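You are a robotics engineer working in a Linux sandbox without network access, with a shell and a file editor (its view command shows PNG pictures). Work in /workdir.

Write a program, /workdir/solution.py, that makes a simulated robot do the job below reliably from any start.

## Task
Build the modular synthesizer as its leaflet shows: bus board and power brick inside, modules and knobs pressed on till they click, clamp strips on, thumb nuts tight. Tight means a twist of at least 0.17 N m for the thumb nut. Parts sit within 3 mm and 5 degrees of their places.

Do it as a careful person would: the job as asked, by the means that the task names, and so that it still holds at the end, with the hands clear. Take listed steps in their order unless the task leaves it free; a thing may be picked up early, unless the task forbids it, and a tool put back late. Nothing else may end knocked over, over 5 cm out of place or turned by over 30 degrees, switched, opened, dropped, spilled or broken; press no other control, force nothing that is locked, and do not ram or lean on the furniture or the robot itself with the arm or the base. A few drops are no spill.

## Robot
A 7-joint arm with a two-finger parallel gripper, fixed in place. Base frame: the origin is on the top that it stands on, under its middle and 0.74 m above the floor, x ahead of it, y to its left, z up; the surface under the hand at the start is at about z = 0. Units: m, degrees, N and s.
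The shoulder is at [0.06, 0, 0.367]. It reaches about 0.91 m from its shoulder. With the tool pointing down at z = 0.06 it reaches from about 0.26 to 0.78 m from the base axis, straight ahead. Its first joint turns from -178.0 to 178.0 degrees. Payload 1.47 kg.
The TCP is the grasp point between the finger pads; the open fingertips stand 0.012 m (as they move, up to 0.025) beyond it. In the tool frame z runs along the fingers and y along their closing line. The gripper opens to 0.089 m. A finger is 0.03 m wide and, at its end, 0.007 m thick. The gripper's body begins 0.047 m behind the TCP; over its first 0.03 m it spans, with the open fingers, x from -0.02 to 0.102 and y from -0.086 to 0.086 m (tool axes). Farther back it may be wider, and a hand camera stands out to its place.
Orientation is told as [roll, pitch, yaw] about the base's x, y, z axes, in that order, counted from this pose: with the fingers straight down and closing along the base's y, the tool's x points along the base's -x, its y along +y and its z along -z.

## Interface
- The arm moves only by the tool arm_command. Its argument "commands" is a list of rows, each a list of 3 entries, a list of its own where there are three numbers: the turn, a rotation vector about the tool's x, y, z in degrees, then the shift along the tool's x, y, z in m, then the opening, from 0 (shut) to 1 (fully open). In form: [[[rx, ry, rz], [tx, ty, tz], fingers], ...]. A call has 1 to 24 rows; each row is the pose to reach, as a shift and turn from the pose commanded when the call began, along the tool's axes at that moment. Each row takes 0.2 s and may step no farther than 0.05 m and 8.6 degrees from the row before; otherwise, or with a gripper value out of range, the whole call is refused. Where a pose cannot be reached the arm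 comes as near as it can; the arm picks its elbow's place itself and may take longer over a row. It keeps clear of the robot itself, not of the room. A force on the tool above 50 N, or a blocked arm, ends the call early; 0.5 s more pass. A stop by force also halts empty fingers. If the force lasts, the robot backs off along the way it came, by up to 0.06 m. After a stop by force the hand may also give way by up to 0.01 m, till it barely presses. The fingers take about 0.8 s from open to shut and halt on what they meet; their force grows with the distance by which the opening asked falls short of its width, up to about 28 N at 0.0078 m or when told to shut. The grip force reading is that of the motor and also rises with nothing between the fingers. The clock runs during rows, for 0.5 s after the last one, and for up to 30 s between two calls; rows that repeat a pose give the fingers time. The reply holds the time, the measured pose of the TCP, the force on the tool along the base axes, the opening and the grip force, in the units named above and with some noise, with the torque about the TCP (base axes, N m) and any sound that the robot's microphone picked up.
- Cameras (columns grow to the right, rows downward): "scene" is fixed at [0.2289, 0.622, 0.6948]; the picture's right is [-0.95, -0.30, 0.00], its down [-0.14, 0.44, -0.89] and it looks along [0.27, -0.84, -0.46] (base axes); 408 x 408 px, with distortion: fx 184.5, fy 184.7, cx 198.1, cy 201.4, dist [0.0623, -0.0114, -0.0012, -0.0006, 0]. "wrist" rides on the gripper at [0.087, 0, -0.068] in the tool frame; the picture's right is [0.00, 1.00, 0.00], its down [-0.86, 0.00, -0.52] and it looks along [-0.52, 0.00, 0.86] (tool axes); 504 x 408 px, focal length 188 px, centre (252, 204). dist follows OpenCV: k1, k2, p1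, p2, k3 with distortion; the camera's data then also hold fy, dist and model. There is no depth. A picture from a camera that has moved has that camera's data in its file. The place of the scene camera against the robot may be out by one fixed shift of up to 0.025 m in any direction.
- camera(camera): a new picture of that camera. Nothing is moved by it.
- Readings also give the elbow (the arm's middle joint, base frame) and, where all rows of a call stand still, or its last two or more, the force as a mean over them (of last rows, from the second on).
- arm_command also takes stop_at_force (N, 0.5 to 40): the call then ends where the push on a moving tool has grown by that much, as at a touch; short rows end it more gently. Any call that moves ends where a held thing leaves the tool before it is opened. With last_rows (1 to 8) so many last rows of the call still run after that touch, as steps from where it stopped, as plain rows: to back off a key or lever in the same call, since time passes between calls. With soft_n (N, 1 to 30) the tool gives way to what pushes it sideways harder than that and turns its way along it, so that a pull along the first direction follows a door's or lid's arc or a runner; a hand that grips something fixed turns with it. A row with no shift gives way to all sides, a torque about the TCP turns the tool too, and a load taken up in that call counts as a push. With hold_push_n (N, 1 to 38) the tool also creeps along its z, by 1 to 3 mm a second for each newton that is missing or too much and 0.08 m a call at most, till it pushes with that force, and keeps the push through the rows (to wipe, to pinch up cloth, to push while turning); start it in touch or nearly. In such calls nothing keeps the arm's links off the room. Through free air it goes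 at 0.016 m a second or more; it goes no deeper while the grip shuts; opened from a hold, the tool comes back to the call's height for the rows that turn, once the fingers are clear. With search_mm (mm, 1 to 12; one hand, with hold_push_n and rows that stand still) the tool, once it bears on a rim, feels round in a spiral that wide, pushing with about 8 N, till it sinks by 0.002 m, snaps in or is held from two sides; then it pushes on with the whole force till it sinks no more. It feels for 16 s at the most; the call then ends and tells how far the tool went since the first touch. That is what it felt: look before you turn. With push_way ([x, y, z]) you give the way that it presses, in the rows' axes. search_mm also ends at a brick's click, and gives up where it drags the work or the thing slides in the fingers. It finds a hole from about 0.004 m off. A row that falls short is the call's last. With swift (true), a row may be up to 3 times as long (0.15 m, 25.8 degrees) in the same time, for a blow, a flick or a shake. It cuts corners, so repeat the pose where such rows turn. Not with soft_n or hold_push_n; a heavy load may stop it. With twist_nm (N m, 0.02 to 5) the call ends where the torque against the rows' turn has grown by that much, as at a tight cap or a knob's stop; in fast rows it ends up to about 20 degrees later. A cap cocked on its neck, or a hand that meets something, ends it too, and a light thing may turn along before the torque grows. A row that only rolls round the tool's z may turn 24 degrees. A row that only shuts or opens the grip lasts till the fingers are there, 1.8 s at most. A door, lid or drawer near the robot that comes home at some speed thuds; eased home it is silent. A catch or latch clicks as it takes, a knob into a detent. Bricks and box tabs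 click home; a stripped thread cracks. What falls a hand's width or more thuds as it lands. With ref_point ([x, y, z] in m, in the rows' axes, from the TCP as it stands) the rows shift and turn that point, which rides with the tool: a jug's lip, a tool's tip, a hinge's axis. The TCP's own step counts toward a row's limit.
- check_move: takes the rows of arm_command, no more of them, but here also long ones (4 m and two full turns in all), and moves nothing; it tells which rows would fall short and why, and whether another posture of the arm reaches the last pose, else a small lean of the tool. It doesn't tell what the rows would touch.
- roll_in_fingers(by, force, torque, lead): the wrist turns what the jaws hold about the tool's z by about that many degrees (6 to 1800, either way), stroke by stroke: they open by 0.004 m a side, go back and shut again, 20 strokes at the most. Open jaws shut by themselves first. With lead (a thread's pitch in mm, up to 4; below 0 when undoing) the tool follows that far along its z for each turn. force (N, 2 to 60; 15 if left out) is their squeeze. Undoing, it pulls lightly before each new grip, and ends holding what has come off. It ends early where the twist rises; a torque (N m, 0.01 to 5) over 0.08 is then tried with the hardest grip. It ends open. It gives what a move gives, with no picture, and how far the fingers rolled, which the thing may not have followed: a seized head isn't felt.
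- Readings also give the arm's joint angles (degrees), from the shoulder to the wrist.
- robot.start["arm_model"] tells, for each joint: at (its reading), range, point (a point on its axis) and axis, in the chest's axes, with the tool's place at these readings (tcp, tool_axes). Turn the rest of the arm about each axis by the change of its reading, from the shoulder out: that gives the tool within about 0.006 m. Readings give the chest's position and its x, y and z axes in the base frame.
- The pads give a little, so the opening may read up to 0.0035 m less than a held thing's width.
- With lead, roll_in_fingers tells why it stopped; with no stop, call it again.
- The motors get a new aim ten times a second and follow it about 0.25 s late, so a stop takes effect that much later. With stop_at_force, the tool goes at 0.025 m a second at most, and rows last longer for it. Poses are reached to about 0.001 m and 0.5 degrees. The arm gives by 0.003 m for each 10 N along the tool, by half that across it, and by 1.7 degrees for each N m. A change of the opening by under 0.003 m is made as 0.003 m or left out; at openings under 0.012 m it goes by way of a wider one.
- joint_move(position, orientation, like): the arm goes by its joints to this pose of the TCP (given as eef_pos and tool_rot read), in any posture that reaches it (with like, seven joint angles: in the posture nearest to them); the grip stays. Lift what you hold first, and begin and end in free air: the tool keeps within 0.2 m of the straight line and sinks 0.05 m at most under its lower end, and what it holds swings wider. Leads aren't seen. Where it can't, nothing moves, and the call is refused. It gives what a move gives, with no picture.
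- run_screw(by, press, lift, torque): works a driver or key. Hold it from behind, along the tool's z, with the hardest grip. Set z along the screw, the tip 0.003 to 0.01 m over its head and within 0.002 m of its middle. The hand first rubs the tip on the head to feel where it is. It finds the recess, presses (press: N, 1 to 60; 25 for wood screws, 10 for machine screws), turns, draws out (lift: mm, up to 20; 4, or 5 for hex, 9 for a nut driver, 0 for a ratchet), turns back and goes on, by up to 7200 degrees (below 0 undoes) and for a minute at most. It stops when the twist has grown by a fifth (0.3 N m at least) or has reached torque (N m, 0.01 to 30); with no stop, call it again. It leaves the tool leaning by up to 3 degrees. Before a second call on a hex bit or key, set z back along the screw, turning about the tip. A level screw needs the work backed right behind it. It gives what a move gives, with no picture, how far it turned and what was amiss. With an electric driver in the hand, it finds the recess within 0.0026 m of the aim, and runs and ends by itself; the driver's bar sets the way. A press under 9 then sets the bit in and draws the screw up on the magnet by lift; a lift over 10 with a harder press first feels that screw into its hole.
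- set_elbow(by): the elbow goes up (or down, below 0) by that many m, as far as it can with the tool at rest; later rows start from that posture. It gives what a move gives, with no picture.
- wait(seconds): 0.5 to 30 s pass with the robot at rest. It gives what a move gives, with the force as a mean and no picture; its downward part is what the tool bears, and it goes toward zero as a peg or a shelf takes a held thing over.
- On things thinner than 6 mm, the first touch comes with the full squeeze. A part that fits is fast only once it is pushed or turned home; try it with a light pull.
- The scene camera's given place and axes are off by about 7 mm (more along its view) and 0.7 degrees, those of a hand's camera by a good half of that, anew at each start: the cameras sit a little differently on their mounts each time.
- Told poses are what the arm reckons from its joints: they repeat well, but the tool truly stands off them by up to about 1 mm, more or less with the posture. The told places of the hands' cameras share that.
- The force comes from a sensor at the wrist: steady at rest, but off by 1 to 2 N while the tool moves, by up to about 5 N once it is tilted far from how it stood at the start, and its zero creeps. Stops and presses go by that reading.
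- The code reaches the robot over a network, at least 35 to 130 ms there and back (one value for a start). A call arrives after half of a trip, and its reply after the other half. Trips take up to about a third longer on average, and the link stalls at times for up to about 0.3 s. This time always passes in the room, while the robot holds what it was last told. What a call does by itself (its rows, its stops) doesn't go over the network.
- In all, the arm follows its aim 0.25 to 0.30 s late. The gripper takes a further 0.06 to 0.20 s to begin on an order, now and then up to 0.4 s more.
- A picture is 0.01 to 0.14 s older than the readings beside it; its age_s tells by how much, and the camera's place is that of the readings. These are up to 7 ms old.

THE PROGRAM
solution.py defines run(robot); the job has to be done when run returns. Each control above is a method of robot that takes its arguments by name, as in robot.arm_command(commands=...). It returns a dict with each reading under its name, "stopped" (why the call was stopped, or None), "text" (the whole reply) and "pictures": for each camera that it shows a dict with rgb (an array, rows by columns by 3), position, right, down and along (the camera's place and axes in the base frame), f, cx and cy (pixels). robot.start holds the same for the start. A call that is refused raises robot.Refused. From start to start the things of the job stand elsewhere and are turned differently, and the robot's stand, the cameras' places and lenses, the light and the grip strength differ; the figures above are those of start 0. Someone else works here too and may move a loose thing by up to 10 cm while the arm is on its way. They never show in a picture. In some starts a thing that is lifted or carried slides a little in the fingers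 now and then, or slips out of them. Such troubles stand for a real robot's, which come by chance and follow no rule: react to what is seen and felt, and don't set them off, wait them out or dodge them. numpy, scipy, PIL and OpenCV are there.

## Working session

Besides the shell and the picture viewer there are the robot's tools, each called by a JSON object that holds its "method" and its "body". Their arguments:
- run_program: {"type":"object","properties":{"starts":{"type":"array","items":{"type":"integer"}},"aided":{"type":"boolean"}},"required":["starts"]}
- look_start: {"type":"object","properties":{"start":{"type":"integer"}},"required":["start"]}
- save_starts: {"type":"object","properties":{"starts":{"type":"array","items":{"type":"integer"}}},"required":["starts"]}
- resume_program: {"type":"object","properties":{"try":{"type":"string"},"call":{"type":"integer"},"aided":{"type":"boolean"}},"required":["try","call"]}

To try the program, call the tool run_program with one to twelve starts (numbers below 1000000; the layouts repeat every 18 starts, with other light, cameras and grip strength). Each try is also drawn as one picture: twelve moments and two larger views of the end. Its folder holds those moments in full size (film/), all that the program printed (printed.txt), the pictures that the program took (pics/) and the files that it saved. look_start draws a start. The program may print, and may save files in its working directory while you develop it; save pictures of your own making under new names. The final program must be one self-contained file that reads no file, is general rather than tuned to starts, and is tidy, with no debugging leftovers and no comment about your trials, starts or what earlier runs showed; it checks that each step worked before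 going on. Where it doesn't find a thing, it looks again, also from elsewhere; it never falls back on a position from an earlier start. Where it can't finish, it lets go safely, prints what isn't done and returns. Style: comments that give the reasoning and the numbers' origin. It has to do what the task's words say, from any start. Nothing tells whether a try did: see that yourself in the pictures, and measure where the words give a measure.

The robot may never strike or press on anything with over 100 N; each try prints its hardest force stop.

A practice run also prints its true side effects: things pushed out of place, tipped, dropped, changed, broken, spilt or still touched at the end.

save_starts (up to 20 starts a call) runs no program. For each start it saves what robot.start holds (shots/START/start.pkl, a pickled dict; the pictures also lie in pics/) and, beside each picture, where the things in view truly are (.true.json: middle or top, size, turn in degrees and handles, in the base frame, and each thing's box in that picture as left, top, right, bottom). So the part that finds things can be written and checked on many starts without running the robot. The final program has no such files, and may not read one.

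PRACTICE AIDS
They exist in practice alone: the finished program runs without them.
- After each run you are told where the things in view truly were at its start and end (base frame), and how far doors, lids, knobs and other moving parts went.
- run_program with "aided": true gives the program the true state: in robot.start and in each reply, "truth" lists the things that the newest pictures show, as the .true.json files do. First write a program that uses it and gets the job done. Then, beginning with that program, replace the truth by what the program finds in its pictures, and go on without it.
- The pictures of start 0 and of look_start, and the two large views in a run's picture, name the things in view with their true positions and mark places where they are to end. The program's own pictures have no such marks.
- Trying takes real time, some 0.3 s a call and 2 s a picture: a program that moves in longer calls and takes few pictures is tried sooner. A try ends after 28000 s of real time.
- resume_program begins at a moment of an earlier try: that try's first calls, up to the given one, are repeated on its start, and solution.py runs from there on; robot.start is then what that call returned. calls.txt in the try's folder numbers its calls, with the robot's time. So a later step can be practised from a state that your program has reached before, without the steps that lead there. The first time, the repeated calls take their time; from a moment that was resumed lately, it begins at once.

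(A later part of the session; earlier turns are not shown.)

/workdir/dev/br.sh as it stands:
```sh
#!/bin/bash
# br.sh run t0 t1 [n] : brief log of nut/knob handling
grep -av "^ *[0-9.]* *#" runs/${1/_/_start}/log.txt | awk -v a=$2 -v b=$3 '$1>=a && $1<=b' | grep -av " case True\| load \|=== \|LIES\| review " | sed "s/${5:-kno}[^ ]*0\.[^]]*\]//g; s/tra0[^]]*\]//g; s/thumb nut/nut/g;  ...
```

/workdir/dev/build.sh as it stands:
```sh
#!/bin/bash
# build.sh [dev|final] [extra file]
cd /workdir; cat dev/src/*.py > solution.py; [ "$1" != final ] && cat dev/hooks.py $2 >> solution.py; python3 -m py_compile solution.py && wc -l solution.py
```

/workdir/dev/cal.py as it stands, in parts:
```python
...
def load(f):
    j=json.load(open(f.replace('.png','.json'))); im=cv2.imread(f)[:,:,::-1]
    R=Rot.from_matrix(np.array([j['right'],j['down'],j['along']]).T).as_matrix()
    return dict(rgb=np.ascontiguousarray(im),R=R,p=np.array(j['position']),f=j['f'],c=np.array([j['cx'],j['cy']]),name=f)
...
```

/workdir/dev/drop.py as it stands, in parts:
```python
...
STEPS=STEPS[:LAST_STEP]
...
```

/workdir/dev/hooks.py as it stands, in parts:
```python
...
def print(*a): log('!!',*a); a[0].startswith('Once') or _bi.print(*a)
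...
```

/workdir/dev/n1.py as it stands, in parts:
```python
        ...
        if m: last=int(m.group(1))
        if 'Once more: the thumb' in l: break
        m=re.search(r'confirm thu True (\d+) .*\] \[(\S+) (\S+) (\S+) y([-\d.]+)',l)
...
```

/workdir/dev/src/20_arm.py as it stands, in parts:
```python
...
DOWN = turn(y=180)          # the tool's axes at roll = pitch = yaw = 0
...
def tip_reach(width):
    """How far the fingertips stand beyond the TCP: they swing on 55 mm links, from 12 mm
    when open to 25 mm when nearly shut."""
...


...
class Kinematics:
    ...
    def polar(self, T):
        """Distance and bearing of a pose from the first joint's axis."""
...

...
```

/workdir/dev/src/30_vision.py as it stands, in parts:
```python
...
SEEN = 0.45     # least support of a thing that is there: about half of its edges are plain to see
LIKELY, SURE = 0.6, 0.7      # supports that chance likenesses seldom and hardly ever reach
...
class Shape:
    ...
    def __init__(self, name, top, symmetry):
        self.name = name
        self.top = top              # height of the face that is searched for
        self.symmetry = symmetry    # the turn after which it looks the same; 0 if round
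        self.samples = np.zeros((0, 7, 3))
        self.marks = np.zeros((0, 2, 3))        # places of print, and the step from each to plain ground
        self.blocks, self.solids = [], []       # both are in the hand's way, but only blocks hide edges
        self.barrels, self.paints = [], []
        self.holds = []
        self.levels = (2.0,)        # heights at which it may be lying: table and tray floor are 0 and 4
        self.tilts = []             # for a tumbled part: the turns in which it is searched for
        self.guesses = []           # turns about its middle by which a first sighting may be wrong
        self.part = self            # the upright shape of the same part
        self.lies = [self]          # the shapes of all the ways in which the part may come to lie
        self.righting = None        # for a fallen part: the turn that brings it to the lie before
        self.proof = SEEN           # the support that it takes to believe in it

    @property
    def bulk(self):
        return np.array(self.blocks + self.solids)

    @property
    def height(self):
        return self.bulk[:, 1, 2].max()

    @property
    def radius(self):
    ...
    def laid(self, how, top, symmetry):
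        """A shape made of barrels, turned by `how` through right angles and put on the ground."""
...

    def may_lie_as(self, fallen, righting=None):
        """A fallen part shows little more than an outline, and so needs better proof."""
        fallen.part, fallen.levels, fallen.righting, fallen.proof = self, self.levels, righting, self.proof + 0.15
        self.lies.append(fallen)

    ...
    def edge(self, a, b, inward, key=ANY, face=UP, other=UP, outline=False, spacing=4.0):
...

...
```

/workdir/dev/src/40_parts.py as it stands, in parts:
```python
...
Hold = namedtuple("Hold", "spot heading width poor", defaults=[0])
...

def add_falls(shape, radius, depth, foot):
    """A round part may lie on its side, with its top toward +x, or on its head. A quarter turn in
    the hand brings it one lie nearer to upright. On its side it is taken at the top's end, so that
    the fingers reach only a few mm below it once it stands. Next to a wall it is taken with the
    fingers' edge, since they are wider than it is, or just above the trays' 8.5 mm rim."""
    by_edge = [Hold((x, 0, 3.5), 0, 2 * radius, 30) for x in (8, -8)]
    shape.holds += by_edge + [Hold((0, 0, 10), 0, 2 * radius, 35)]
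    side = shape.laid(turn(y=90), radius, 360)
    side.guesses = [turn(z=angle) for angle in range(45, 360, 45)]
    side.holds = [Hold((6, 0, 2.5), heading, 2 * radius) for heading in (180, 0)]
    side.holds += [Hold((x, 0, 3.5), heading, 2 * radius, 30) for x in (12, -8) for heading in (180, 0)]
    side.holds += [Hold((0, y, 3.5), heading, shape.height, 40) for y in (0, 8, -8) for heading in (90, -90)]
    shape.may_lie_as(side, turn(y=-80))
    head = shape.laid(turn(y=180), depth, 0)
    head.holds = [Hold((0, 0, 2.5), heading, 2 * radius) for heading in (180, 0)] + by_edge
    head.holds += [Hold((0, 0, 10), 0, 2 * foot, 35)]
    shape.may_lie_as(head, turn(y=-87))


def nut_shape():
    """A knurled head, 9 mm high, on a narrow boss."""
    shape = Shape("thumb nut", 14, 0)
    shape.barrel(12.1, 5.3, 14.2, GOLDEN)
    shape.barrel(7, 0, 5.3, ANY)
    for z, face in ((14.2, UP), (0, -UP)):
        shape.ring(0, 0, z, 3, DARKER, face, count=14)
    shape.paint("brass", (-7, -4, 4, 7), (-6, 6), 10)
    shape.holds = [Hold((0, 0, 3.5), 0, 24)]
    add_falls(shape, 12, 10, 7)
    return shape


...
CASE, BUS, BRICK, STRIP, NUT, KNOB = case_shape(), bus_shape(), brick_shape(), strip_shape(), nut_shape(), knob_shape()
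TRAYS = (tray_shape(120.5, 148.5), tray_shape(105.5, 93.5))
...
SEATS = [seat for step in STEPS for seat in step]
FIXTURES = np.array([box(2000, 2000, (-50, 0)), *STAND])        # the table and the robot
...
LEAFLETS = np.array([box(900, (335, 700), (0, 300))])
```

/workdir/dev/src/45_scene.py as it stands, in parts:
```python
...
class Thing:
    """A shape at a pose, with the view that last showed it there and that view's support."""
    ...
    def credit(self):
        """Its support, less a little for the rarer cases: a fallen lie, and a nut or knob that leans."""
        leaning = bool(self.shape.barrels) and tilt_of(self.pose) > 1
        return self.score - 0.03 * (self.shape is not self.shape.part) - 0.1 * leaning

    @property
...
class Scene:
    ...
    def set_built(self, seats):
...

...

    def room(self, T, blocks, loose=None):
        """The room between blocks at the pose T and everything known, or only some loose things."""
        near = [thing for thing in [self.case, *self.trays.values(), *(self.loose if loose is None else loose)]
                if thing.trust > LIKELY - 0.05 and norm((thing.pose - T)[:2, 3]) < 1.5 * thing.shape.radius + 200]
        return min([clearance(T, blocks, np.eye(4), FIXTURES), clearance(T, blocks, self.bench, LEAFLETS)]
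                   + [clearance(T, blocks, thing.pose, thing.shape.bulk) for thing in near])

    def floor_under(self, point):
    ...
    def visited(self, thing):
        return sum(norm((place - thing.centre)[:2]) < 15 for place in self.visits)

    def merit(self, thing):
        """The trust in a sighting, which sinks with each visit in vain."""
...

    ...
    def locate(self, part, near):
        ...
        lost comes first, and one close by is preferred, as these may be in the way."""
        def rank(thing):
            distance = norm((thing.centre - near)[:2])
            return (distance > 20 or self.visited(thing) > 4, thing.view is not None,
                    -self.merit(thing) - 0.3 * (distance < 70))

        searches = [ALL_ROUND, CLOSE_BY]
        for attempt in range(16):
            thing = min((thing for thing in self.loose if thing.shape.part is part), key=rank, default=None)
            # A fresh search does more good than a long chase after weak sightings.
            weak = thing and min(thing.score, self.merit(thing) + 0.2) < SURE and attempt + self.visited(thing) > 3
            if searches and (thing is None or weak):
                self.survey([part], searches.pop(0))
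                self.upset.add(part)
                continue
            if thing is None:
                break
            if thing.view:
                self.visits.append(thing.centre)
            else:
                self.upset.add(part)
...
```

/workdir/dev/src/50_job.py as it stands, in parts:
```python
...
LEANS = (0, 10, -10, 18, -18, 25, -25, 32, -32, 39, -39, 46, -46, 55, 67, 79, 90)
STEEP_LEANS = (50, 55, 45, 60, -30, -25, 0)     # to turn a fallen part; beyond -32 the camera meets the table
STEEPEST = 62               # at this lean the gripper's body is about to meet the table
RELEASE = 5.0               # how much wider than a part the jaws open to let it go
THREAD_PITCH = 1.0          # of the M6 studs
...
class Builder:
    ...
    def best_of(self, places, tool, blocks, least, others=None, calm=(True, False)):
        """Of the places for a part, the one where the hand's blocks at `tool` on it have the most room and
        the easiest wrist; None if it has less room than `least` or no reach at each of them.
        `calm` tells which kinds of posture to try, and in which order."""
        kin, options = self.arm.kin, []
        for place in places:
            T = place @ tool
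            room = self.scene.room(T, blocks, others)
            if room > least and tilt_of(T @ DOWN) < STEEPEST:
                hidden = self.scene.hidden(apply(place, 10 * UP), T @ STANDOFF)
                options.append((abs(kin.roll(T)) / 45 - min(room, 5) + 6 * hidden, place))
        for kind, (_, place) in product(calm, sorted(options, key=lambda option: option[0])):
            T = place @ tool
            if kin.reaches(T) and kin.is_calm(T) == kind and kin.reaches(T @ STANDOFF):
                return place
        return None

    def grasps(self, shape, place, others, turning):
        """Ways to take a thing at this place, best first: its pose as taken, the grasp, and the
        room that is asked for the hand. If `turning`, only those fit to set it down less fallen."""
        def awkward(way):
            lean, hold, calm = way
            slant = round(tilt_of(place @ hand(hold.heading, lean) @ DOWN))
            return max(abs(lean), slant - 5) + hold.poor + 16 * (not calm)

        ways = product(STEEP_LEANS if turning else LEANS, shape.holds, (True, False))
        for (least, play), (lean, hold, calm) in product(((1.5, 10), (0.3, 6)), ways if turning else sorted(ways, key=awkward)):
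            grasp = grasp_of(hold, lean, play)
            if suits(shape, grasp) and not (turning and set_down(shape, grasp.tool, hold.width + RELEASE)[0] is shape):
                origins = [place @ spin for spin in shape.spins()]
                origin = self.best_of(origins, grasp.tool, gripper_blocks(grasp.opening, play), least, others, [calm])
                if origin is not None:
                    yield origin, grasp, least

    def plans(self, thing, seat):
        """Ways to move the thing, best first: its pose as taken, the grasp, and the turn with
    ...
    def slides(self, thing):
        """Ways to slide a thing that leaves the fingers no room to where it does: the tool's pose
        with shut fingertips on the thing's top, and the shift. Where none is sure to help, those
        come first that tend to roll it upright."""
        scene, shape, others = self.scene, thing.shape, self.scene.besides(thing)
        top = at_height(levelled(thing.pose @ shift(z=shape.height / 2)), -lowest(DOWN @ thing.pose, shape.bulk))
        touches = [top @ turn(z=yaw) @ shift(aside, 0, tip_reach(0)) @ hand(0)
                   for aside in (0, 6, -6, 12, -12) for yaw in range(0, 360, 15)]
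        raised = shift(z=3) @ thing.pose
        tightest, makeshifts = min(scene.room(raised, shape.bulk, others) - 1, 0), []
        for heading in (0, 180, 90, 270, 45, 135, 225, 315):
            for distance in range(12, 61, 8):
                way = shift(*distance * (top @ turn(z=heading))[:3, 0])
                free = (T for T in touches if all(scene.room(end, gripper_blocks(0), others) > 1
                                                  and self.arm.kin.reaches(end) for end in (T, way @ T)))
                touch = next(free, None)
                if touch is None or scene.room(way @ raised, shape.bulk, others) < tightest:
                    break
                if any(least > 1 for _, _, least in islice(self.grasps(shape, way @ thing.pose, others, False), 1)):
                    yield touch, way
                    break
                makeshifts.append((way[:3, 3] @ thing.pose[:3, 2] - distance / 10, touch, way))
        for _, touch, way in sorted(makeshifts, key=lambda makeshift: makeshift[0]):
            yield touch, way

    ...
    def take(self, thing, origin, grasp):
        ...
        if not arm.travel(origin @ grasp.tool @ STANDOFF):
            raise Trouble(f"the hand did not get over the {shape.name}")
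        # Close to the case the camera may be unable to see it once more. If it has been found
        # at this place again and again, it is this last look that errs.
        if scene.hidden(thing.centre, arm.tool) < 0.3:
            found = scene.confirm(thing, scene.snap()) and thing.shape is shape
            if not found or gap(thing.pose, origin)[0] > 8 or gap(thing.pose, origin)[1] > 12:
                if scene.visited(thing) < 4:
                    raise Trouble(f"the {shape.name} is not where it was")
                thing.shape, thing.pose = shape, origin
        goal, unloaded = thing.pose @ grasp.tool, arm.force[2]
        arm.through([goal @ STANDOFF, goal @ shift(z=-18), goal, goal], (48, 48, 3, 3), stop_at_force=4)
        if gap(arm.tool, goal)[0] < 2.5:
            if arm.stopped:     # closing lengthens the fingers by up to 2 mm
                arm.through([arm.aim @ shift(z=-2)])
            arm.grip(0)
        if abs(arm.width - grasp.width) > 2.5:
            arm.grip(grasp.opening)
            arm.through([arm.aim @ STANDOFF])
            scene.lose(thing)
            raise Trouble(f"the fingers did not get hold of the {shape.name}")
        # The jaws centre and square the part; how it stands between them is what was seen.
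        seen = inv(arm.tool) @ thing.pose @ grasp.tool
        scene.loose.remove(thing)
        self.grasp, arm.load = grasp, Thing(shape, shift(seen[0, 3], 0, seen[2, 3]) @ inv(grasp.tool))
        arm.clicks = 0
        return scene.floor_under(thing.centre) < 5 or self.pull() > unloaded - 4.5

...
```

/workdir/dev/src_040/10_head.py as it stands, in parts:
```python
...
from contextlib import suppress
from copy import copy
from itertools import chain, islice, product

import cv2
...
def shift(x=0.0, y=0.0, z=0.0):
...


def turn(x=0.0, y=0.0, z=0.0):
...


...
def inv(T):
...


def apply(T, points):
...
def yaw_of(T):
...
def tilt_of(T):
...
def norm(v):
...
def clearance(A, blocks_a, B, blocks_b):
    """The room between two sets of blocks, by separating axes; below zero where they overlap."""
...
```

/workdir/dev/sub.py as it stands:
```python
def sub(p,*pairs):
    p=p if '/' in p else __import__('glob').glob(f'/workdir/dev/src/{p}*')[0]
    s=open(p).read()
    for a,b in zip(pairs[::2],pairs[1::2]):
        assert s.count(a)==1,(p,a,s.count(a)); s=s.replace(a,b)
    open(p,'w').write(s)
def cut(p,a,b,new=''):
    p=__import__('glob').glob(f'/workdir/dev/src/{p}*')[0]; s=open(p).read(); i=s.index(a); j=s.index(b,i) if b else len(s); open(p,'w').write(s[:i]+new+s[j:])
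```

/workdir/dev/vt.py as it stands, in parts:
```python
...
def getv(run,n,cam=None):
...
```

View /workdir/v/a.png

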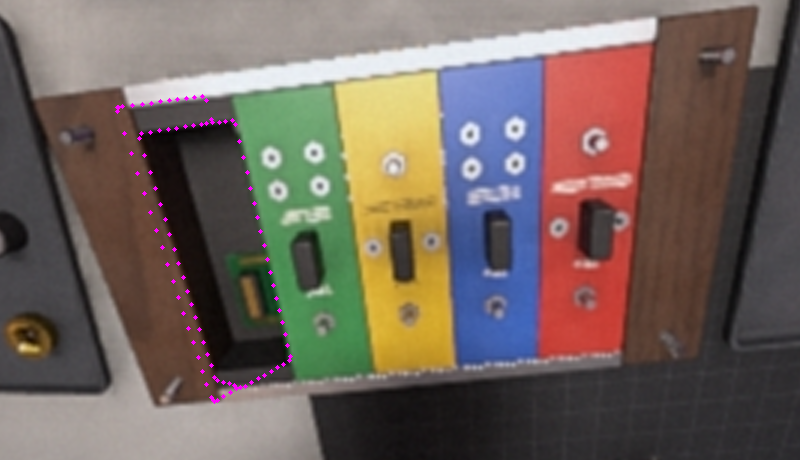

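```bash
cd /workdir; f(){ echo "## $1"; dev/br.sh $1 $2 $3 400 $4 | grep -a "!!\|take\|lowered\|True" | grep -av "sits" | sed 's/ tool .*//; s/ open.*//; s/confirm //; s/True [0-9]* //; s/the fingers did not get hold of the/MISS/; s/ is not where it was/ NOTWHERE/; s/lowered True off.*/low/' | tr '\n' ';' | sed 's/  */ /g' | cut -c1-${5:-1300}; echo; awk -v b=$3 '$1<=b' runs/${1/_/_start}/log.txt | grep -a " v[0-9]* .* tilt" | tail -1 | cut -c1-200; }; f 041_152 781 1400 kno; f 041_153 831 1432 kno; f 041_154 990 1600 kno; f 041_155 872 1475 kno; f 041_157 1105 1713 kno
```

```text
## 041_152
 781 !! RECOVERED nut 164; 853 thu/side/ [0.7, 0.75] [156 30 -0]; 892 low;1117 thu [0.49, 0.47] [122 -39 54];1117 take thu [5 0 31 T18];1128 !! the nut NOTWHERE.;1136 thu [0.51, 0.51] [0 32 44];1136 take thu [0 -0 34];1151 !! the nut NOTWHERE.;1369 thu [0.46, 0.47] [151 33 -0];

1369.0    #480 v148 locate thumb nut tilt 90 [156.5 34.6 12.0 y87.6]
## 041_153
 831 !! RECOVERED nut 228;1015 thu [0.31, 0.66] [-93 21 49];1015 take thu [-10 0 36 T55];1024 thu [0.72, 0.76] [-88 26 50 T31];1034 !! MISS nut.;1109 thu [0.63, 0.77] [-98 25 49];1109 take thu [-8 0 38 T46];1137 !! DROP thu 3 of 24 [-126 68 126 T33];1140 !! the nut slipped out of the fingers.;1153 thu/side/ [0.77, 0.71] [-98 -40 49];1169 low;1260 thu/side/ [0.61, 0.72] [-99 -22 49];1260 take thu/side/ [-8 -0 28];1272 !! the nut NOTWHERE.;

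1426.8    #502 v158 survey thumb nut tilt 87 [-99.7 -21.5 61.1 y-86.4]
## 041_154
 990 !! RECOVERED nut 331;1203 thu [0.52, 0.66] [152 -14 -0];1240 low;1406 thu [0.27, 0.55] [154 -21 -0];1449 low;1477 thu/head/ [0.56, 0.63] [154 -27 -0];1516 low;1534 thu [0.79, 0.72] [153 -59 -0];1573 low;

1477.6    #503 v151 locate thumb nut tilt 25 [153.6 -30.3 8.6 y-139.5]
## 041_155
 872 !! RECOVERED nut 219;1081 thu/side/ [0.67, 0.39] [149 40 0];1104 low;1288 thu/side/ [0.41, 0.57] [150 53 0];1314 low;

1472.1    #524 v168 survey thumb nut tilt 90 [149.0 65.6 12.1 y88.6]
## 041_157
1105 !! RECOVERED nut 66;1110 thu [0.91, 0.63] [212 39 3];1110 take thu [0 -0 28];1118 thu [0.5, 0.89] [212 38 3];1124 !! DROP thu 3 of 7 [121 58 116];1128 !! the nut slipped out of the fingers.;1195 thu/head/ [0.77, 0.73] [-45 -38 50];1195 take thu/head/ [9 -0 30 T50];1213 !! the nut NOTWHERE.;1223 thu [0.42, 0] [154 -56 -0];1223 !! there is no way to take the nut.;1261 thu/head/ [0.62, 0.61] [-44 -37 50];1261 take thu/head/ [10 -0 29 T55];1279 thu/head/ [0.31, 0.78] [-45 -39 50];1316 low;1394 thu/side/ [0.72, 0] [-177 159 0];1394 take thu/side/ [9 -0 31 T25];1407 thu/side/ [0.56, 0.73] [-177 158 0];1439 low;1447 low;1463 thu/side/ [0.46, 0] [153 -57 -0];1495 low;1547 thu/head/ [0.77, 0] [20 153 0];1547 take thu/head/ [10 -0 29 T55];1568 thu [0.59, 0.64] [16 151 -0 T16];1568 !! the nut NOTWHERE.;1579 thu [0.75, 0.64] [16 150 0 T17];1579 take thu [2 -0 31 T18];1589 thu [0.48, 0.63] [19 152 0];1589 !! the nut NOTWHERE.;1598 thu/head/ [0.55, 0.81] [20 152 0];1598 take thu/head/ [12 -0 27 T60];1625 thu/head/ [0.42, 0.69] [19 153 0];1635 !! MISS nut.;1649 thu/head/ [0.75, 0.83] [21 153 0];1649 take thu/head/ [3 -0 31 T25];1670 thu/head/ [0.64, 0.76] [21 152 0];

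1407.6    #433 v139 take white mixer module tilt 79 [-114.0 223.9 20.5 y-28.9] thumb nut tilt 180 [155.0 -54.4 6.9 y47.1] thumb nut tilt 90 [-179.0 160.2 12.6 y89.1]
```

```bash
cd /workdir; for r in 152 154 155; do echo "## $r"; grep -a -B3 "hold_p=4" runs/041_start$r/log.txt | grep -a "hold_p=4\|lowered" | sed 's/  */ /g; s/\[ /[/g; s/ w 0.0//' | cut -c1-140 | head -12; done; grep -a "^ *[0-9.]* survey" runs/041_start152/log.txt | tail -1 | grep -o "tra0[^]]*\]"; grep -a "^ *[0-9.]* survey" runs/041_start155/log.txt | tail -1 | grep -o "tra0[^]]*\]"
```

```text
## 152
 660.6 lowered True off [0.2 -0.61 -0.06]
 661.8 #277 arm_3 hold_p=4 [161.0 15.0 48.0 y174.5] F [0.2, 0.1, 5.6] [-51 15 -1 164 28 1 16] 
 666.7 #278 arm_21 hold_p=4 [167.5 74.4 36.5 y174.6] F [1.5, -0.2, 3.2] [-74 17 10 169 25 -7 7] 
 892.7 lowered True off [0.79 -0.64 0.94]
 893.9 #339 arm_3 hold_p=4 [156.3 30.2 48.0 y178.3] F [0.0, 1.5, 3.6] [-62 14 0 166 -2 0 31] 
 898.8 #340 arm_21 hold_p=4 [158.6 89.1 30.6 y178.7] F [3.4, 1.6, 3.0] [-72 19 -3 169 -6 -8 22] 
## 154
 838.5 lowered True off [-0.15 0.11 7.64]
 839.7 #314 arm_3 hold_p=4 [158.6 -11.8 45.6 y-2.3] F [-0.6, 1.1, 4.4] [-47 14 6 171 19 -4 -150] 
 844.6 #315 arm_21 hold_p=4 [155.4 -71.2 36.2 y-2.3] F [-1.7, -0.2, 4.0] [-34 19 1 162 20 -1 -144] 
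 881.4 lowered True off [-0.54 0.6 -2.06]
 882.7 #324 arm_3 hold_p=4 [161.1 -14.6 46.0 y-2.6] F [-0.5, 1.2, 4.8] [-44 14 8 169 38 -4 -163] 
 884.2 #325 arm_4 hold_p=4 [158.0 -3.3 45.0 y-2.6] F [-0.5, 0.1, 0.8] [-48 14 11 170 36 -5 -164] 
1240.0 lowered True off [-0.57 0.71 7.94]
1241.3 #432 arm_3 hold_p=4 [159.0 -14.4 45.8 y-1.0] F [-0.5, 1.9, 5.8] [-49 14 -8 168 -42 -3 -107] 
1244.9 #433 arm_15 hold_p=4 [157.3 -58.4 36.0 y-1.1] F [-1.8, -0.1, 3.9] [-47 19 -3 162 -38 -1 -102] 
1449.5 lowered True off [0.32 0.12 8.14]
1450.8 #497 arm_3 hold_p=4 [160.4 -21.1 45.4 y-2.1] F [-1.9, 0.7, 3.6] [-45 14 1 170 5 -4 -139] 
1455.5 #498 arm_20 hold_p=4 [157.4 -81.5 35.9 y-2.1] F [-2.6, 0.3, 5.4] [-35 19 0 161 7 0 -132] 
## 155
 707.7 lowered True off [0.67 0.34 -4.06]
 709.0 #289 arm_3 hold_p=4 [-60.3 25.1 96.7 y36.5 T0.5] F [-1.5, 1.0, 4.6] [-3 28 -22 126 21 30 147] 
 713.4 #290 arm_18 hold_p=4 [-68.2 -26.4 87.1 y36.4 T0.3] F [0.3, -0.1, -0.5] [1 32 -21 119 22 32 152] 
1104.0 lowered True off [-0.02 -0.17 -0.36]
1105.2 #400 arm_3 hold_p=4 [160.4 36.6 48.0 y-18.3 T0.3] F [-0.7, 0.5, 4.8] [12 16 -12 162 57 4 -173] 
1109.0 #401 arm_15 hold_p=4 [163.2 80.1 38.3 y-18.3 T0.4] F [0.2, 0.0, -0.5] [-21 18 11 166 50 -4 -176] 
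1314.7 lowered True off [0.05 -0.1 -0.46]
1316.0 #471 arm_3 hold_p=4 [161.5 48.7 48.0 y-21.7] F [-1.3, 1.3, 6.9] [-6 15 0 165 38 0 -158] 
1318.7 #472 arm_10 hold_p=4 [164.8 76.8 45.1 y-21.7 T0.3] F [0.4, -0.1, -0.8] [-18 15 7 168 38 -3 -163] 
tra0.66[-298.3 -65.4 -1.1 y-0.7]
tra0.84[280.7 -3.6 -0.1 y-8.4]
tra0.75[-310.8 -56.4 -1.3 y-0.9]
tra0.94[268.5 -29.9 -0.1 y-0.8]
```

```bash
cd /workdir; dev/br.sh 041_155 872 1475 45 kno | cut -c1-130
```

```text
 872 sits nut True 0.79 [0 0 0]
 872 !! RECOVERED nut 219
 878 confirm thu False 77 [0.49, 0.07] [0 -34 45]
 878 note
 895 confirm thu False 74 [0.46, 0.13] [-13 10 51]
 895 note thu0.47[-9 -29 53] thu0.46[-4 30 52]
 911 confirm thu False 86 [0.46, 0.15] [-4 30 52]
 911 note
 975 survey thu0.46[151 38 2 T22] thu0.53[8 -21 51] 
1066 survey thu0.46[151 38 2 T22] thu0.53[8 -21 51] thu0.46[-9 40 50] 
1069 confirm thu False 91 [0.53, 0.35] [8 -21 51]
1069 note thu/side/0.61[135 -48 51]
1081 confirm thu/side/ True 90 [0.67, 0.39] [149 40 0]
1104 lowered True off [-0.02 -0.17 -0.36]
1115 confirm thu/side/ False [0.12] [151 84 0]
1115 note
1120 confirm thu/side/ False 113 [0.61, 0] [135 -48 51]
1120 note
1169 survey thu0.46[-9 40 50] thu/side/0.61[149 53 2] thu0.48[-7 -21 51] 
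1252 survey thu/side/0.61[149 53 2] thu0.48[-7 -21 51] thu0.59[164 -55 2 T40] thu0.49[11 40 51] 
1258 confirm thu False 126 [0.59, 0.02] [164 -55 2 T40]
1258 note
1272 confirm thu False 126 [0.49, 0] [11 40 51]
1272 note
1288 confirm thu/side/ True 119 [0.41, 0.57] [150 53 0]
1314 lowered True off [ 0.05 -0 -0.46]
1327 confirm thu/side/ False [0.06] [153 81 0]
1327 note
1387 survey thu0.54[6 -20 51] 
```

```bash
cd /workdir; for d in runs/02[67]* runs/03[23489]*; do grep -a -B3 -A5 "slipped out" $d/log.txt | grep -a "slipped\|left the tool\|note" | sed 's/ F \[.*stopped in//; s/: the held thing left the tool//; s/Once more: the //; s/ slipped out of the fingers.//; s/#[0-9]* //; s/ y-\?[0-9.]*//g; s/\.[0-9]\([] ]\)/\1/g; s/^ *[0-9]* *//; s/  */ /g' | tr '\n' ' ' | grep -a "thumb" | sed "s|^|${d#runs/} |" | cut -c1-420; done
```

```text
027_start107 arm_10 [-160 -3 140 T0] row 4 !!ellow module noteel0.98[-217 10 5] arm_16 [269 3 118 T17] row 4 !! thumb nut note thu0.92[257 29 0] thu0.86[358 30 1] thu0.86[207 29 1] thu0.77[308 19 1] 
027_start108 arm_16 [283 2 119 T17] row 4 !! thumb nut note thu0.94[207 24 1] thu0.83[257 25 1] thu/head/0.80[314 25 0] 
027_start110 arm_16 [281 10 119 T17] row 5 !! thumb nut note thu0.91[202 36 1 T0] thu0.84[364 -13 0 T0] 
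032_start112 arm_11 [-13 -134 114] row 4 !! clamp strip note cla0.89[24 -137 17] cla0.88[19 -188 17] arm_24 [185 4 119 T17] row 3 !! thumb nut note thu0.89[309 26 2 T0] 
039_start151 arm_15 [74 -26 119 T17] row 8 !! thumb nut note thu0.87[210 28 1] thu0.45[153 -59 0] arm_18 [76 -190 122 T9] row 4 !! thumb nut note thu0.50[99 -208 1] arm_11 [41 -181 123 T18] row 4 !! thumb nut 
039_start153 arm_15 [187 -12 118 T10] row 4 !! thumb nut note thu/side/0.82[299 45 1] arm_14 [138 -198 117 T0] row 5 !! thumb nut note 
039_start154 arm_11 [258 -20 121 T24] row 5 !! thumb nut grep: runs/026_start101/log.txt: No such file or directory
```

```bash
cd /workdir; cat > /tmp/e.py <<'EOF'
exec(open('/workdir/dev/sub.py').read())
sub('10','from copy import copy\n','from copy import copy\nfrom functools import cached_property\n')
sub('30','''    @property
    def bulk(self):''','''    @cached_property
    def bulk(self):''','''    @property
    def radius(self):''','''    @cached_property
    def radius(self):''','''        self.proof = SEEN           # the support that it takes to believe in it
''','''        self.proof = SEEN           # the support that it takes to believe in it
        self.rarity = 0.0           # by how much its support must beat that of the upright shape
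''','''    def may_lie_as(self, fallen, righting=None):
        """A fallen part shows little more than an outline, and so needs better proof."""
        fallen.part, fallen.levels, fallen.righting, fallen.proof = self, self.levels, righting, self.proof + 0.15
''','''    def may_lie_as(self, fallen, righting=None, rarity=0.03):
        """A fallen part shows little more than an outline, and so needs better proof."""
        fallen.part, fallen.levels, fallen.righting = self, self.levels, righting
        fallen.proof, fallen.rarity = self.proof + 0.15, rarity
''')
cut('40','def add_falls','def nut_shape','''def add_falls(shape, radius, depth, foot):
    """A round part may lie on its side, with its top toward +x, or on its head. A quarter turn in
    the hand brings it one lie nearer to upright. On its side it is taken at the top's end, so that
    the fingers reach only a few mm below it once it stands. A flat one seldom stays on its side."""
    def cramped(headings, width, high_width):
        """Next to a wall it is taken with the fingers' edge, as they are wider than it is; or above a tray's rim."""
        return [Hold(apply(turn(z=heading), (x, 0, z)), heading, across, 27 + z)
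                for z, across in ((3.5, width), (10, high_width)) for x in (0, 8, -8) for heading in headings]

    shape.holds += cramped([0], 2 * radius, 2 * radius)
    side = shape.laid(turn(y=90), radius, 360)
    side.guesses = [turn(z=angle) for angle in range(45, 360, 45)]
    side.holds = [Hold((x, 0, z), heading, 2 * radius, poor) for x, z, poor in ((6, 2.5, 0), (12, 3.5, 30)) for heading in (180, 0)]
    side.holds += cramped([180, 0], 2 * radius, 2 * radius) + cramped([90, -90], shape.height, shape.height)
    shape.may_lie_as(side, turn(y=-80), 0.1 if shape.height < 1.5 * radius else 0.03)
    head = shape.laid(turn(y=180), depth, 0)
    head.holds = [Hold((0, 0, 2.5), heading, 2 * radius) for heading in (180, 0)] + cramped([0], 2 * radius, 2 * foot)
    shape.may_lie_as(head, turn(y=-87))


''')
sub('45','''        return self.score - 0.03 * (self.shape is not self.shape.part) - 0.1 * leaning
''','''        return self.score - self.shape.rarity - 0.1 * leaning
''','''    def room(self, T, blocks, loose=None):
        """The room between blocks at the pose T and everything known, or only some loose things."""
        near = [thing for thing in [self.case, *self.trays.values(), *(self.loose if loose is None else loose)]
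                if thing.trust > LIKELY - 0.05 and norm((thing.pose - T)[:2, 3]) < 1.5 * thing.shape.radius + 200]
        return min([clearance(T, blocks, np.eye(4), FIXTURES), clearance(T, blocks, self.bench, LEAFLETS)]
                   + [clearance(T, blocks, thing.pose, thing.shape.bulk) for thing in near])
''','''    def room(self, T, blocks, loose=None, least=-np.inf):
        """The room between blocks at the pose T and everything known, or only some loose things.
        It is not worked out any further once it is less than `least`."""
        things = [self.case, *self.trays.values(), *(self.loose if loose is None else loose)]
        near = ((thing.pose, thing.shape.bulk) for thing in things
                if thing.trust > LIKELY - 0.05 and norm((thing.pose - T)[:2, 3]) < 1.5 * thing.shape.radius + 200)
        room = np.inf
        for frame, bulk in chain(near, [(np.eye(4), FIXTURES), (self.bench, LEAFLETS)]):
            room = min(room, clearance(T, blocks, frame, bulk))
            if room < least:
                break
        return room
''','''        return sum(norm((place - thing.centre)[:2]) < 15 for place in self.visits)
''','''        return sum(norm((place - thing.centre)[:2]) < max(15, thing.shape.radius / 2) for place in self.visits)
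''','''            thing = min((thing for thing in self.loose if thing.shape.part is part), key=rank, default=None)
''','''            things = [thing for thing in self.loose if thing.shape.part is part]
            thing = min(things, key=rank, default=None)
''','''            weak = thing and min(thing.score, self.merit(thing) + 0.2) < SURE and attempt + self.visited(thing) > 3
            if searches and (thing is None or weak):
''','''            weak = all(min(each.score, self.merit(each) + 0.2) < SURE for each in things)
            if searches and weak and (thing is None or attempt + self.visited(thing) > 3):
''','''            distance = norm((thing.centre - near)[:2])
            return (distance > 20 or self.visited(thing) > 4, thing.view is not None,
                    -self.merit(thing) - 0.3 * (distance < 70))
''','''            distance = norm((thing.centre - near)[:2]) if self.visited(thing) < 4 else np.inf
            return distance > 20, thing.view is not None, -self.merit(thing) - 0.3 * (distance < 70)
''')
sub('50','self.scene.room(T, blocks, others)','self.scene.room(T, blocks, others, least)',
'''    def grasps(self, shape, place, others, turning):''','''    def grasps(self, shape, place, others, turning, margins=MARGINS):''',
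'''        ways = product(STEEP_LEANS if turning else LEANS, shape.holds, (True, False))
        for (least, play), (lean, hold, calm) in product(((1.5, 10), (0.3, 6)), ways if turning else sorted(ways, key=awkward)):
''','''        if not shape.symmetry and tilt_of(place) < 1:       # so that some of its spins lie square to the case
            place = shift(*place[:3, 3]) @ turn(z=yaw_of(self.scene.case.pose))
        ways = product(STEEP_LEANS if turning else LEANS, shape.holds, (True, False))
        for (least, play), (lean, hold, calm) in product(margins, ways if turning else sorted(ways, key=awkward)):
''','''                if any(least > 1 for _, _, least in islice(self.grasps(shape, way @ thing.pose, others, False), 1)):
''','''                if any(self.grasps(shape, way @ thing.pose, others, False, MARGINS[:1])):
''','''RELEASE = 5.0 ''','''MARGINS = ((1.5, 10), (0.3, 6))     # room round the hand and play between the jaws: as a rule, and if need be
RELEASE = 5.0 ''','''            for distance in range(12, 61, 8):''','''            for distance in (12, 20, 30, 45, 60):''')
EOF
python3 /tmp/e.py; dev/build.sh dev dev/drop.py; cat dev/vt.py; cat > /tmp/p.py <<'EOF'
exec(open('/workdir/dev/vt.py').read())
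import time,types
st=pickle.load(open('/workdir/shots/0/start.pkl','rb'))
def scene(run,n,trays):
    v=getv(run,n); B=Builder(types.SimpleNamespace(start=st)); sc=B.scene; sc.bench=v.extra['case']; sc.case=Thing(CASE,sc.bench); sc.set_built([SEATS[k] for k in v.extra['built']]); sc.mount=inv(v.extra['tool'])@v.pose
    sc.trays={TRAYS[1]:Thing(TRAYS[1],sc.bench@shift(*trays[:2])@turn(z=trays[2]))}; return B
for run,n,tr,cases in (('041_start155',168,(268.5,-29.9,-0.8),[(1,149,40,88),(0,152,10,0),(2,152,-20,0),(1,151,0,0)]),('041_start152',148,(280.7,-3.6,-8.4),[(1,156,34,88),(0,152,10,0),(2,160,-20,0)]),('041_start146',120,(272,0,0),[(0,159,-15,0),(2,152,-15,0),(0,154,21,0)])):
    B=scene(run,n,tr); sc=B.scene; seat=STEPS[3][3]
    for lie,x,y,yaw in cases:
        th=Thing(NUT.lies[lie],sc.bench@shift(x,y)@turn(z=yaw)); t=time.time(); P=list(islice(B.plans(th,seat),1))
        print(run,lie,x,y,round(B.arm.kin.polar(th.pose)[0]),[((inv(sc.bench)@o@g.tool@shift(z=tip_reach(g.width)))[:3,3].round(1).tolist(),round(tilt_of(g.tool@DOWN)),g.width,g.opening) for o,g,s in P],round(time.time()-t,1))
EOF
python3 /tmp/p.py
```

```text
2036 solution.py
import glob,pickle,time,json,sys
for _f in sorted(glob.glob('/workdir/dev/src/[0-9]*.py')): exec(compile(open(_f).read(),_f,'exec'))
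np.set_printoptions(precision=2, suppress=True, linewidth=200)
def loadv(f,cam):
    d=pickle.load(open(f,'rb')); p=dict(d['pic']); p['rgb']=cv2.imdecode(p['rgb'],1)
    v=View(p,cam,d['tool'],d['width']); v.tag=d['tag']; v.truth=d.get('truth'); v.file=f; v.extra=d; return v
def loadrun(run,cam=None):
    cam=cam or Camera(); return [loadv(f,cam) for f in sorted(glob.glob(run+'/v[0-9]*.pkl'))],cam
def truth(start):
    tr={}
    for t in json.load(open(f'/workdir/shots/{start%18}/pics/000_scene.true.json'))['things']:
        tr.setdefault(t['name'].split()[0],[]).append(shift(*np.array(t['centre'])*1000)@turn(z=t['yaw'])@shift(z=-t['size'][2]*500))
    return tr
def draw(v,items,sc=3,crop=None,gam=1.4):
    im=cv2.resize((255*(v.image/255)**(1/gam)).astype(np.uint8),None,fx=sc,fy=sc,interpolation=cv2.INTER_CUBIC)
    for shape,T in items:
        P,n,f,c=v.edges(shape,T,2.0); u=v.project(P,T)
        for a,b,k in zip(u,f,c):
            good=k>0.5 and norm(a-b)<1
            cv2.circle(im,tuple(np.round(((a+0.5)*sc-0.5)*8).astype(int)),8,(0,255,255) if good else (255,0,255),-1,cv2.LINE_AA,3)
    if crop:
        c=(v.project(np.array([0,0,items[0][0].top/2]),items[0][1])*sc).astype(int); im=cv2.getRectSubPix(im,crop,tuple(map(float,c)))
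    return im
def sheet(ims,cols,out='/workdir/v/a.png'):
    w=max(i.shape[1] for i in ims); h=max(i.shape[0] for i in ims); M=np.zeros((h*((len(ims)+cols-1)//cols),w*cols,3),np.uint8)
    for k,i in enumerate(ims): M[h*(k//cols):h*(k//cols)+i.shape[0],w*(k%cols):w*(k%cols)+i.shape[1]]=i
    cv2.imwrite(out,M[:,:,::-1])
def geofit(make,g,obs,names,prior=1.5,iters=4):
    """fit geometry numbers g[names] of make(g) on obs=[(views,T,slack,cam)], alternating with poses"""
    g=dict(g); g0=dict(g)
    for it in range(iters):
        S=make(g); A=[];B=[]; Sd=[make({**g,n:g[n]+0.002}) for n in names]; H=np.eye(len(names))/prior**2; r=-np.array([g[n]-g0[n] for n in names])/prior**2
        for k,(views,T,slack,cam) in enumerate(obs):
            T=fit(views,S,T,slack,2.5,camera=cam); obs[k]=(views,T,slack,cam); Js=[];ms=[];ws=[]
            for v in views:
                P,n,f,c=v.edges(S,T,2.0); u=v.project(P,T); m=((f-u)*n).sum(1); eye=apply(inv(T),v.pose[:3,3])
                cols=[]
                for D in Sd:
                    Q=D.seen_from(eye)[:,0]; d=norm(P[:,None]-Q[None]); Q=Q[d.argmin(1)]; Q=np.where(d.min(1)[:,None]<0.02,Q,P)
                    cols.append(((v.project(Q,T)-u)*n).sum(1)/0.002)
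                for p in np.eye(6)*.01: cols.append(((v.project(P,T@nudge(p))-u)*n).sum(1)/.01)
                Js.append(np.stack(cols,1)); ms.append(m); ws.append(c/(1+(m/0.5)**2)/0.25)
            J,m,w=map(np.concatenate,(Js,ms,ws)); N=len(names); F=J.T*w@J; b=J.T@(w*m); F[N:,N:]+=np.diag(np.array(slack,float)**-2)
            K=F[:N,N:]@np.linalg.inv(F[N:,N:]); H+=F[:N,:N]-K@F[N:,:N]; r+=b[:N]-K@b[N:]
        st=np.linalg.solve(H,r)
        for n,s in zip(names,st): g[n]=round(float(g[n]+s),2)
    return g
def things(v):
    t=v.truth or []; return t['things'] if isinstance(t,dict) else t
def nm(s): return s.name[:3]+('','/side/','/head/')[s.part.lies.index(s)]
def pp(T): return f"[{T[0,3]:.1f} {T[1,3]:.1f} {T[2,3]:.1f} y{yaw_of(T):.0f} T{tilt_of(T):.0f}]"
def getv(run,n,cam=None):
    cam=cam or Camera(); v=loadv(glob.glob(f'/workdir/runs/{run}/v{n:03d}*')[0],cam); cam.error=v.extra['error']; return v
def scene_of(run,v):
    d=pickle.load(open('/workdir/shots/0/start.pkl','rb')); B=Builder(type('R',(),dict(start=d))); sc=B.scene; sc.camera=v.camera; sc.mount=inv(v.extra["tool"])@v.pose
    sc.bench=v.extra['case']; sc.case=Thing(CASE,sc.bench); sc.set_built([SEATS[k] for k in v.extra['built']])
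    for f in sorted(glob.glob(f'/workdir/runs/{run}/v0*survey.pkl'))[:3]:
        w=loadv(f,v.camera); sc.overviews.append(w)
        for x,y,_ in NEAR_BY:
            c=apply(w.extra['case'],(x,y,10))
            if norm(c[:2]-w.pose[:2,3])<220:
                for S in TRAYS:
                    for T,s in detect(w,S,c,110,1):
                        if s>SURE: sc.trays[S]=Thing(S,grounded(T),w,s)
    return B,sc
041_start155 1 149 40 282 [] 1.3
041_start155 0 152 10 296 [([162.9, 9.9, 12.6], 10, 24, 30)] 1.5
041_start155 2 152 -20 314 [] 1.6
041_start155 1 151 0 302 [([162.0, 0.0, 12.6], 10, 24, 30)] 1.4
041_start152 1 156 34 275 [] 1.8
041_start152 0 152 10 290 [([162.9, 10.0, 12.7], 10, 24, 30)] 1.5
041_start152 2 160 -20 300 [] 1.7
041_start146 0 159 -15 278 [] 1.6
041_start146 2 152 -15 283 [([163.0, -15.0, 12.6], 10, 14, 20)] 1.7
041_start146 0 154 21 257 [] 1.6
```

```bash
cd /workdir; cat > /tmp/e.py <<'EOF'
exec(open('/workdir/dev/sub.py').read())
cut('40','    def cramped(','def nut_shape','''    def cramped(headings, *levels):
        """Holds at these heights and widths, for where it lies between a wall and a tray's 12 mm rim.
        The fingers are wider than it is, so they may have to take it with their edge."""
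        return [Hold(apply(turn(z=heading), (x, 0, z)), heading, width, 27 + z)
                for z, width in levels for x in (0, 8, -8) for heading in headings]

    wide, high = 2 * radius, shape.height
    shape.holds += cramped([0], (3.5, wide), (10, wide))
    side = shape.laid(turn(y=90), radius, 360)
    side.guesses = [turn(z=angle) for angle in range(45, 360, 45)]
    side.holds = [Hold((x, 0, z), heading, wide, poor) for x, z, poor in ((6, 2.5, 0), (12, 3.5, 30)) for heading in (180, 0)]
    side.holds += cramped([180, 0], (3.5, wide), (10, wide)) + cramped([90, -90], (3.5, high), (13.5, high))
    shape.may_lie_as(side, turn(y=-80), 0.1 if high < 1.5 * radius else 0.03)
    head = shape.laid(turn(y=180), depth, 0)
    head.holds = [Hold((0, 0, 2.5), heading, wide) for heading in (180, 0)] + cramped([0], (3.5, wide), (10, 2 * foot))
    shape.may_lie_as(head, turn(y=-87))


''')
EOF
python3 /tmp/e.py; python3 /tmp/p.py | head -5; dev/build.sh dev
```

```text
041_start155 1 149 40 282 [([157.0, 39.7, 13.5], 0, np.float64(14.2), np.float64(20.2))] 1.3
041_start155 0 152 10 296 [([162.9, 9.9, 12.6], 10, 24, 30)] 1.5
041_start155 2 152 -20 314 [] 1.6
041_start155 1 151 0 302 [([162.0, 0.0, 12.6], 10, 24, 30)] 1.3
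041_start152 1 156 34 275 [([166.9, 33.6, 16.1], 10, np.float64(14.2), np.float64(24.2))] 1.8
1986 solution.py
```

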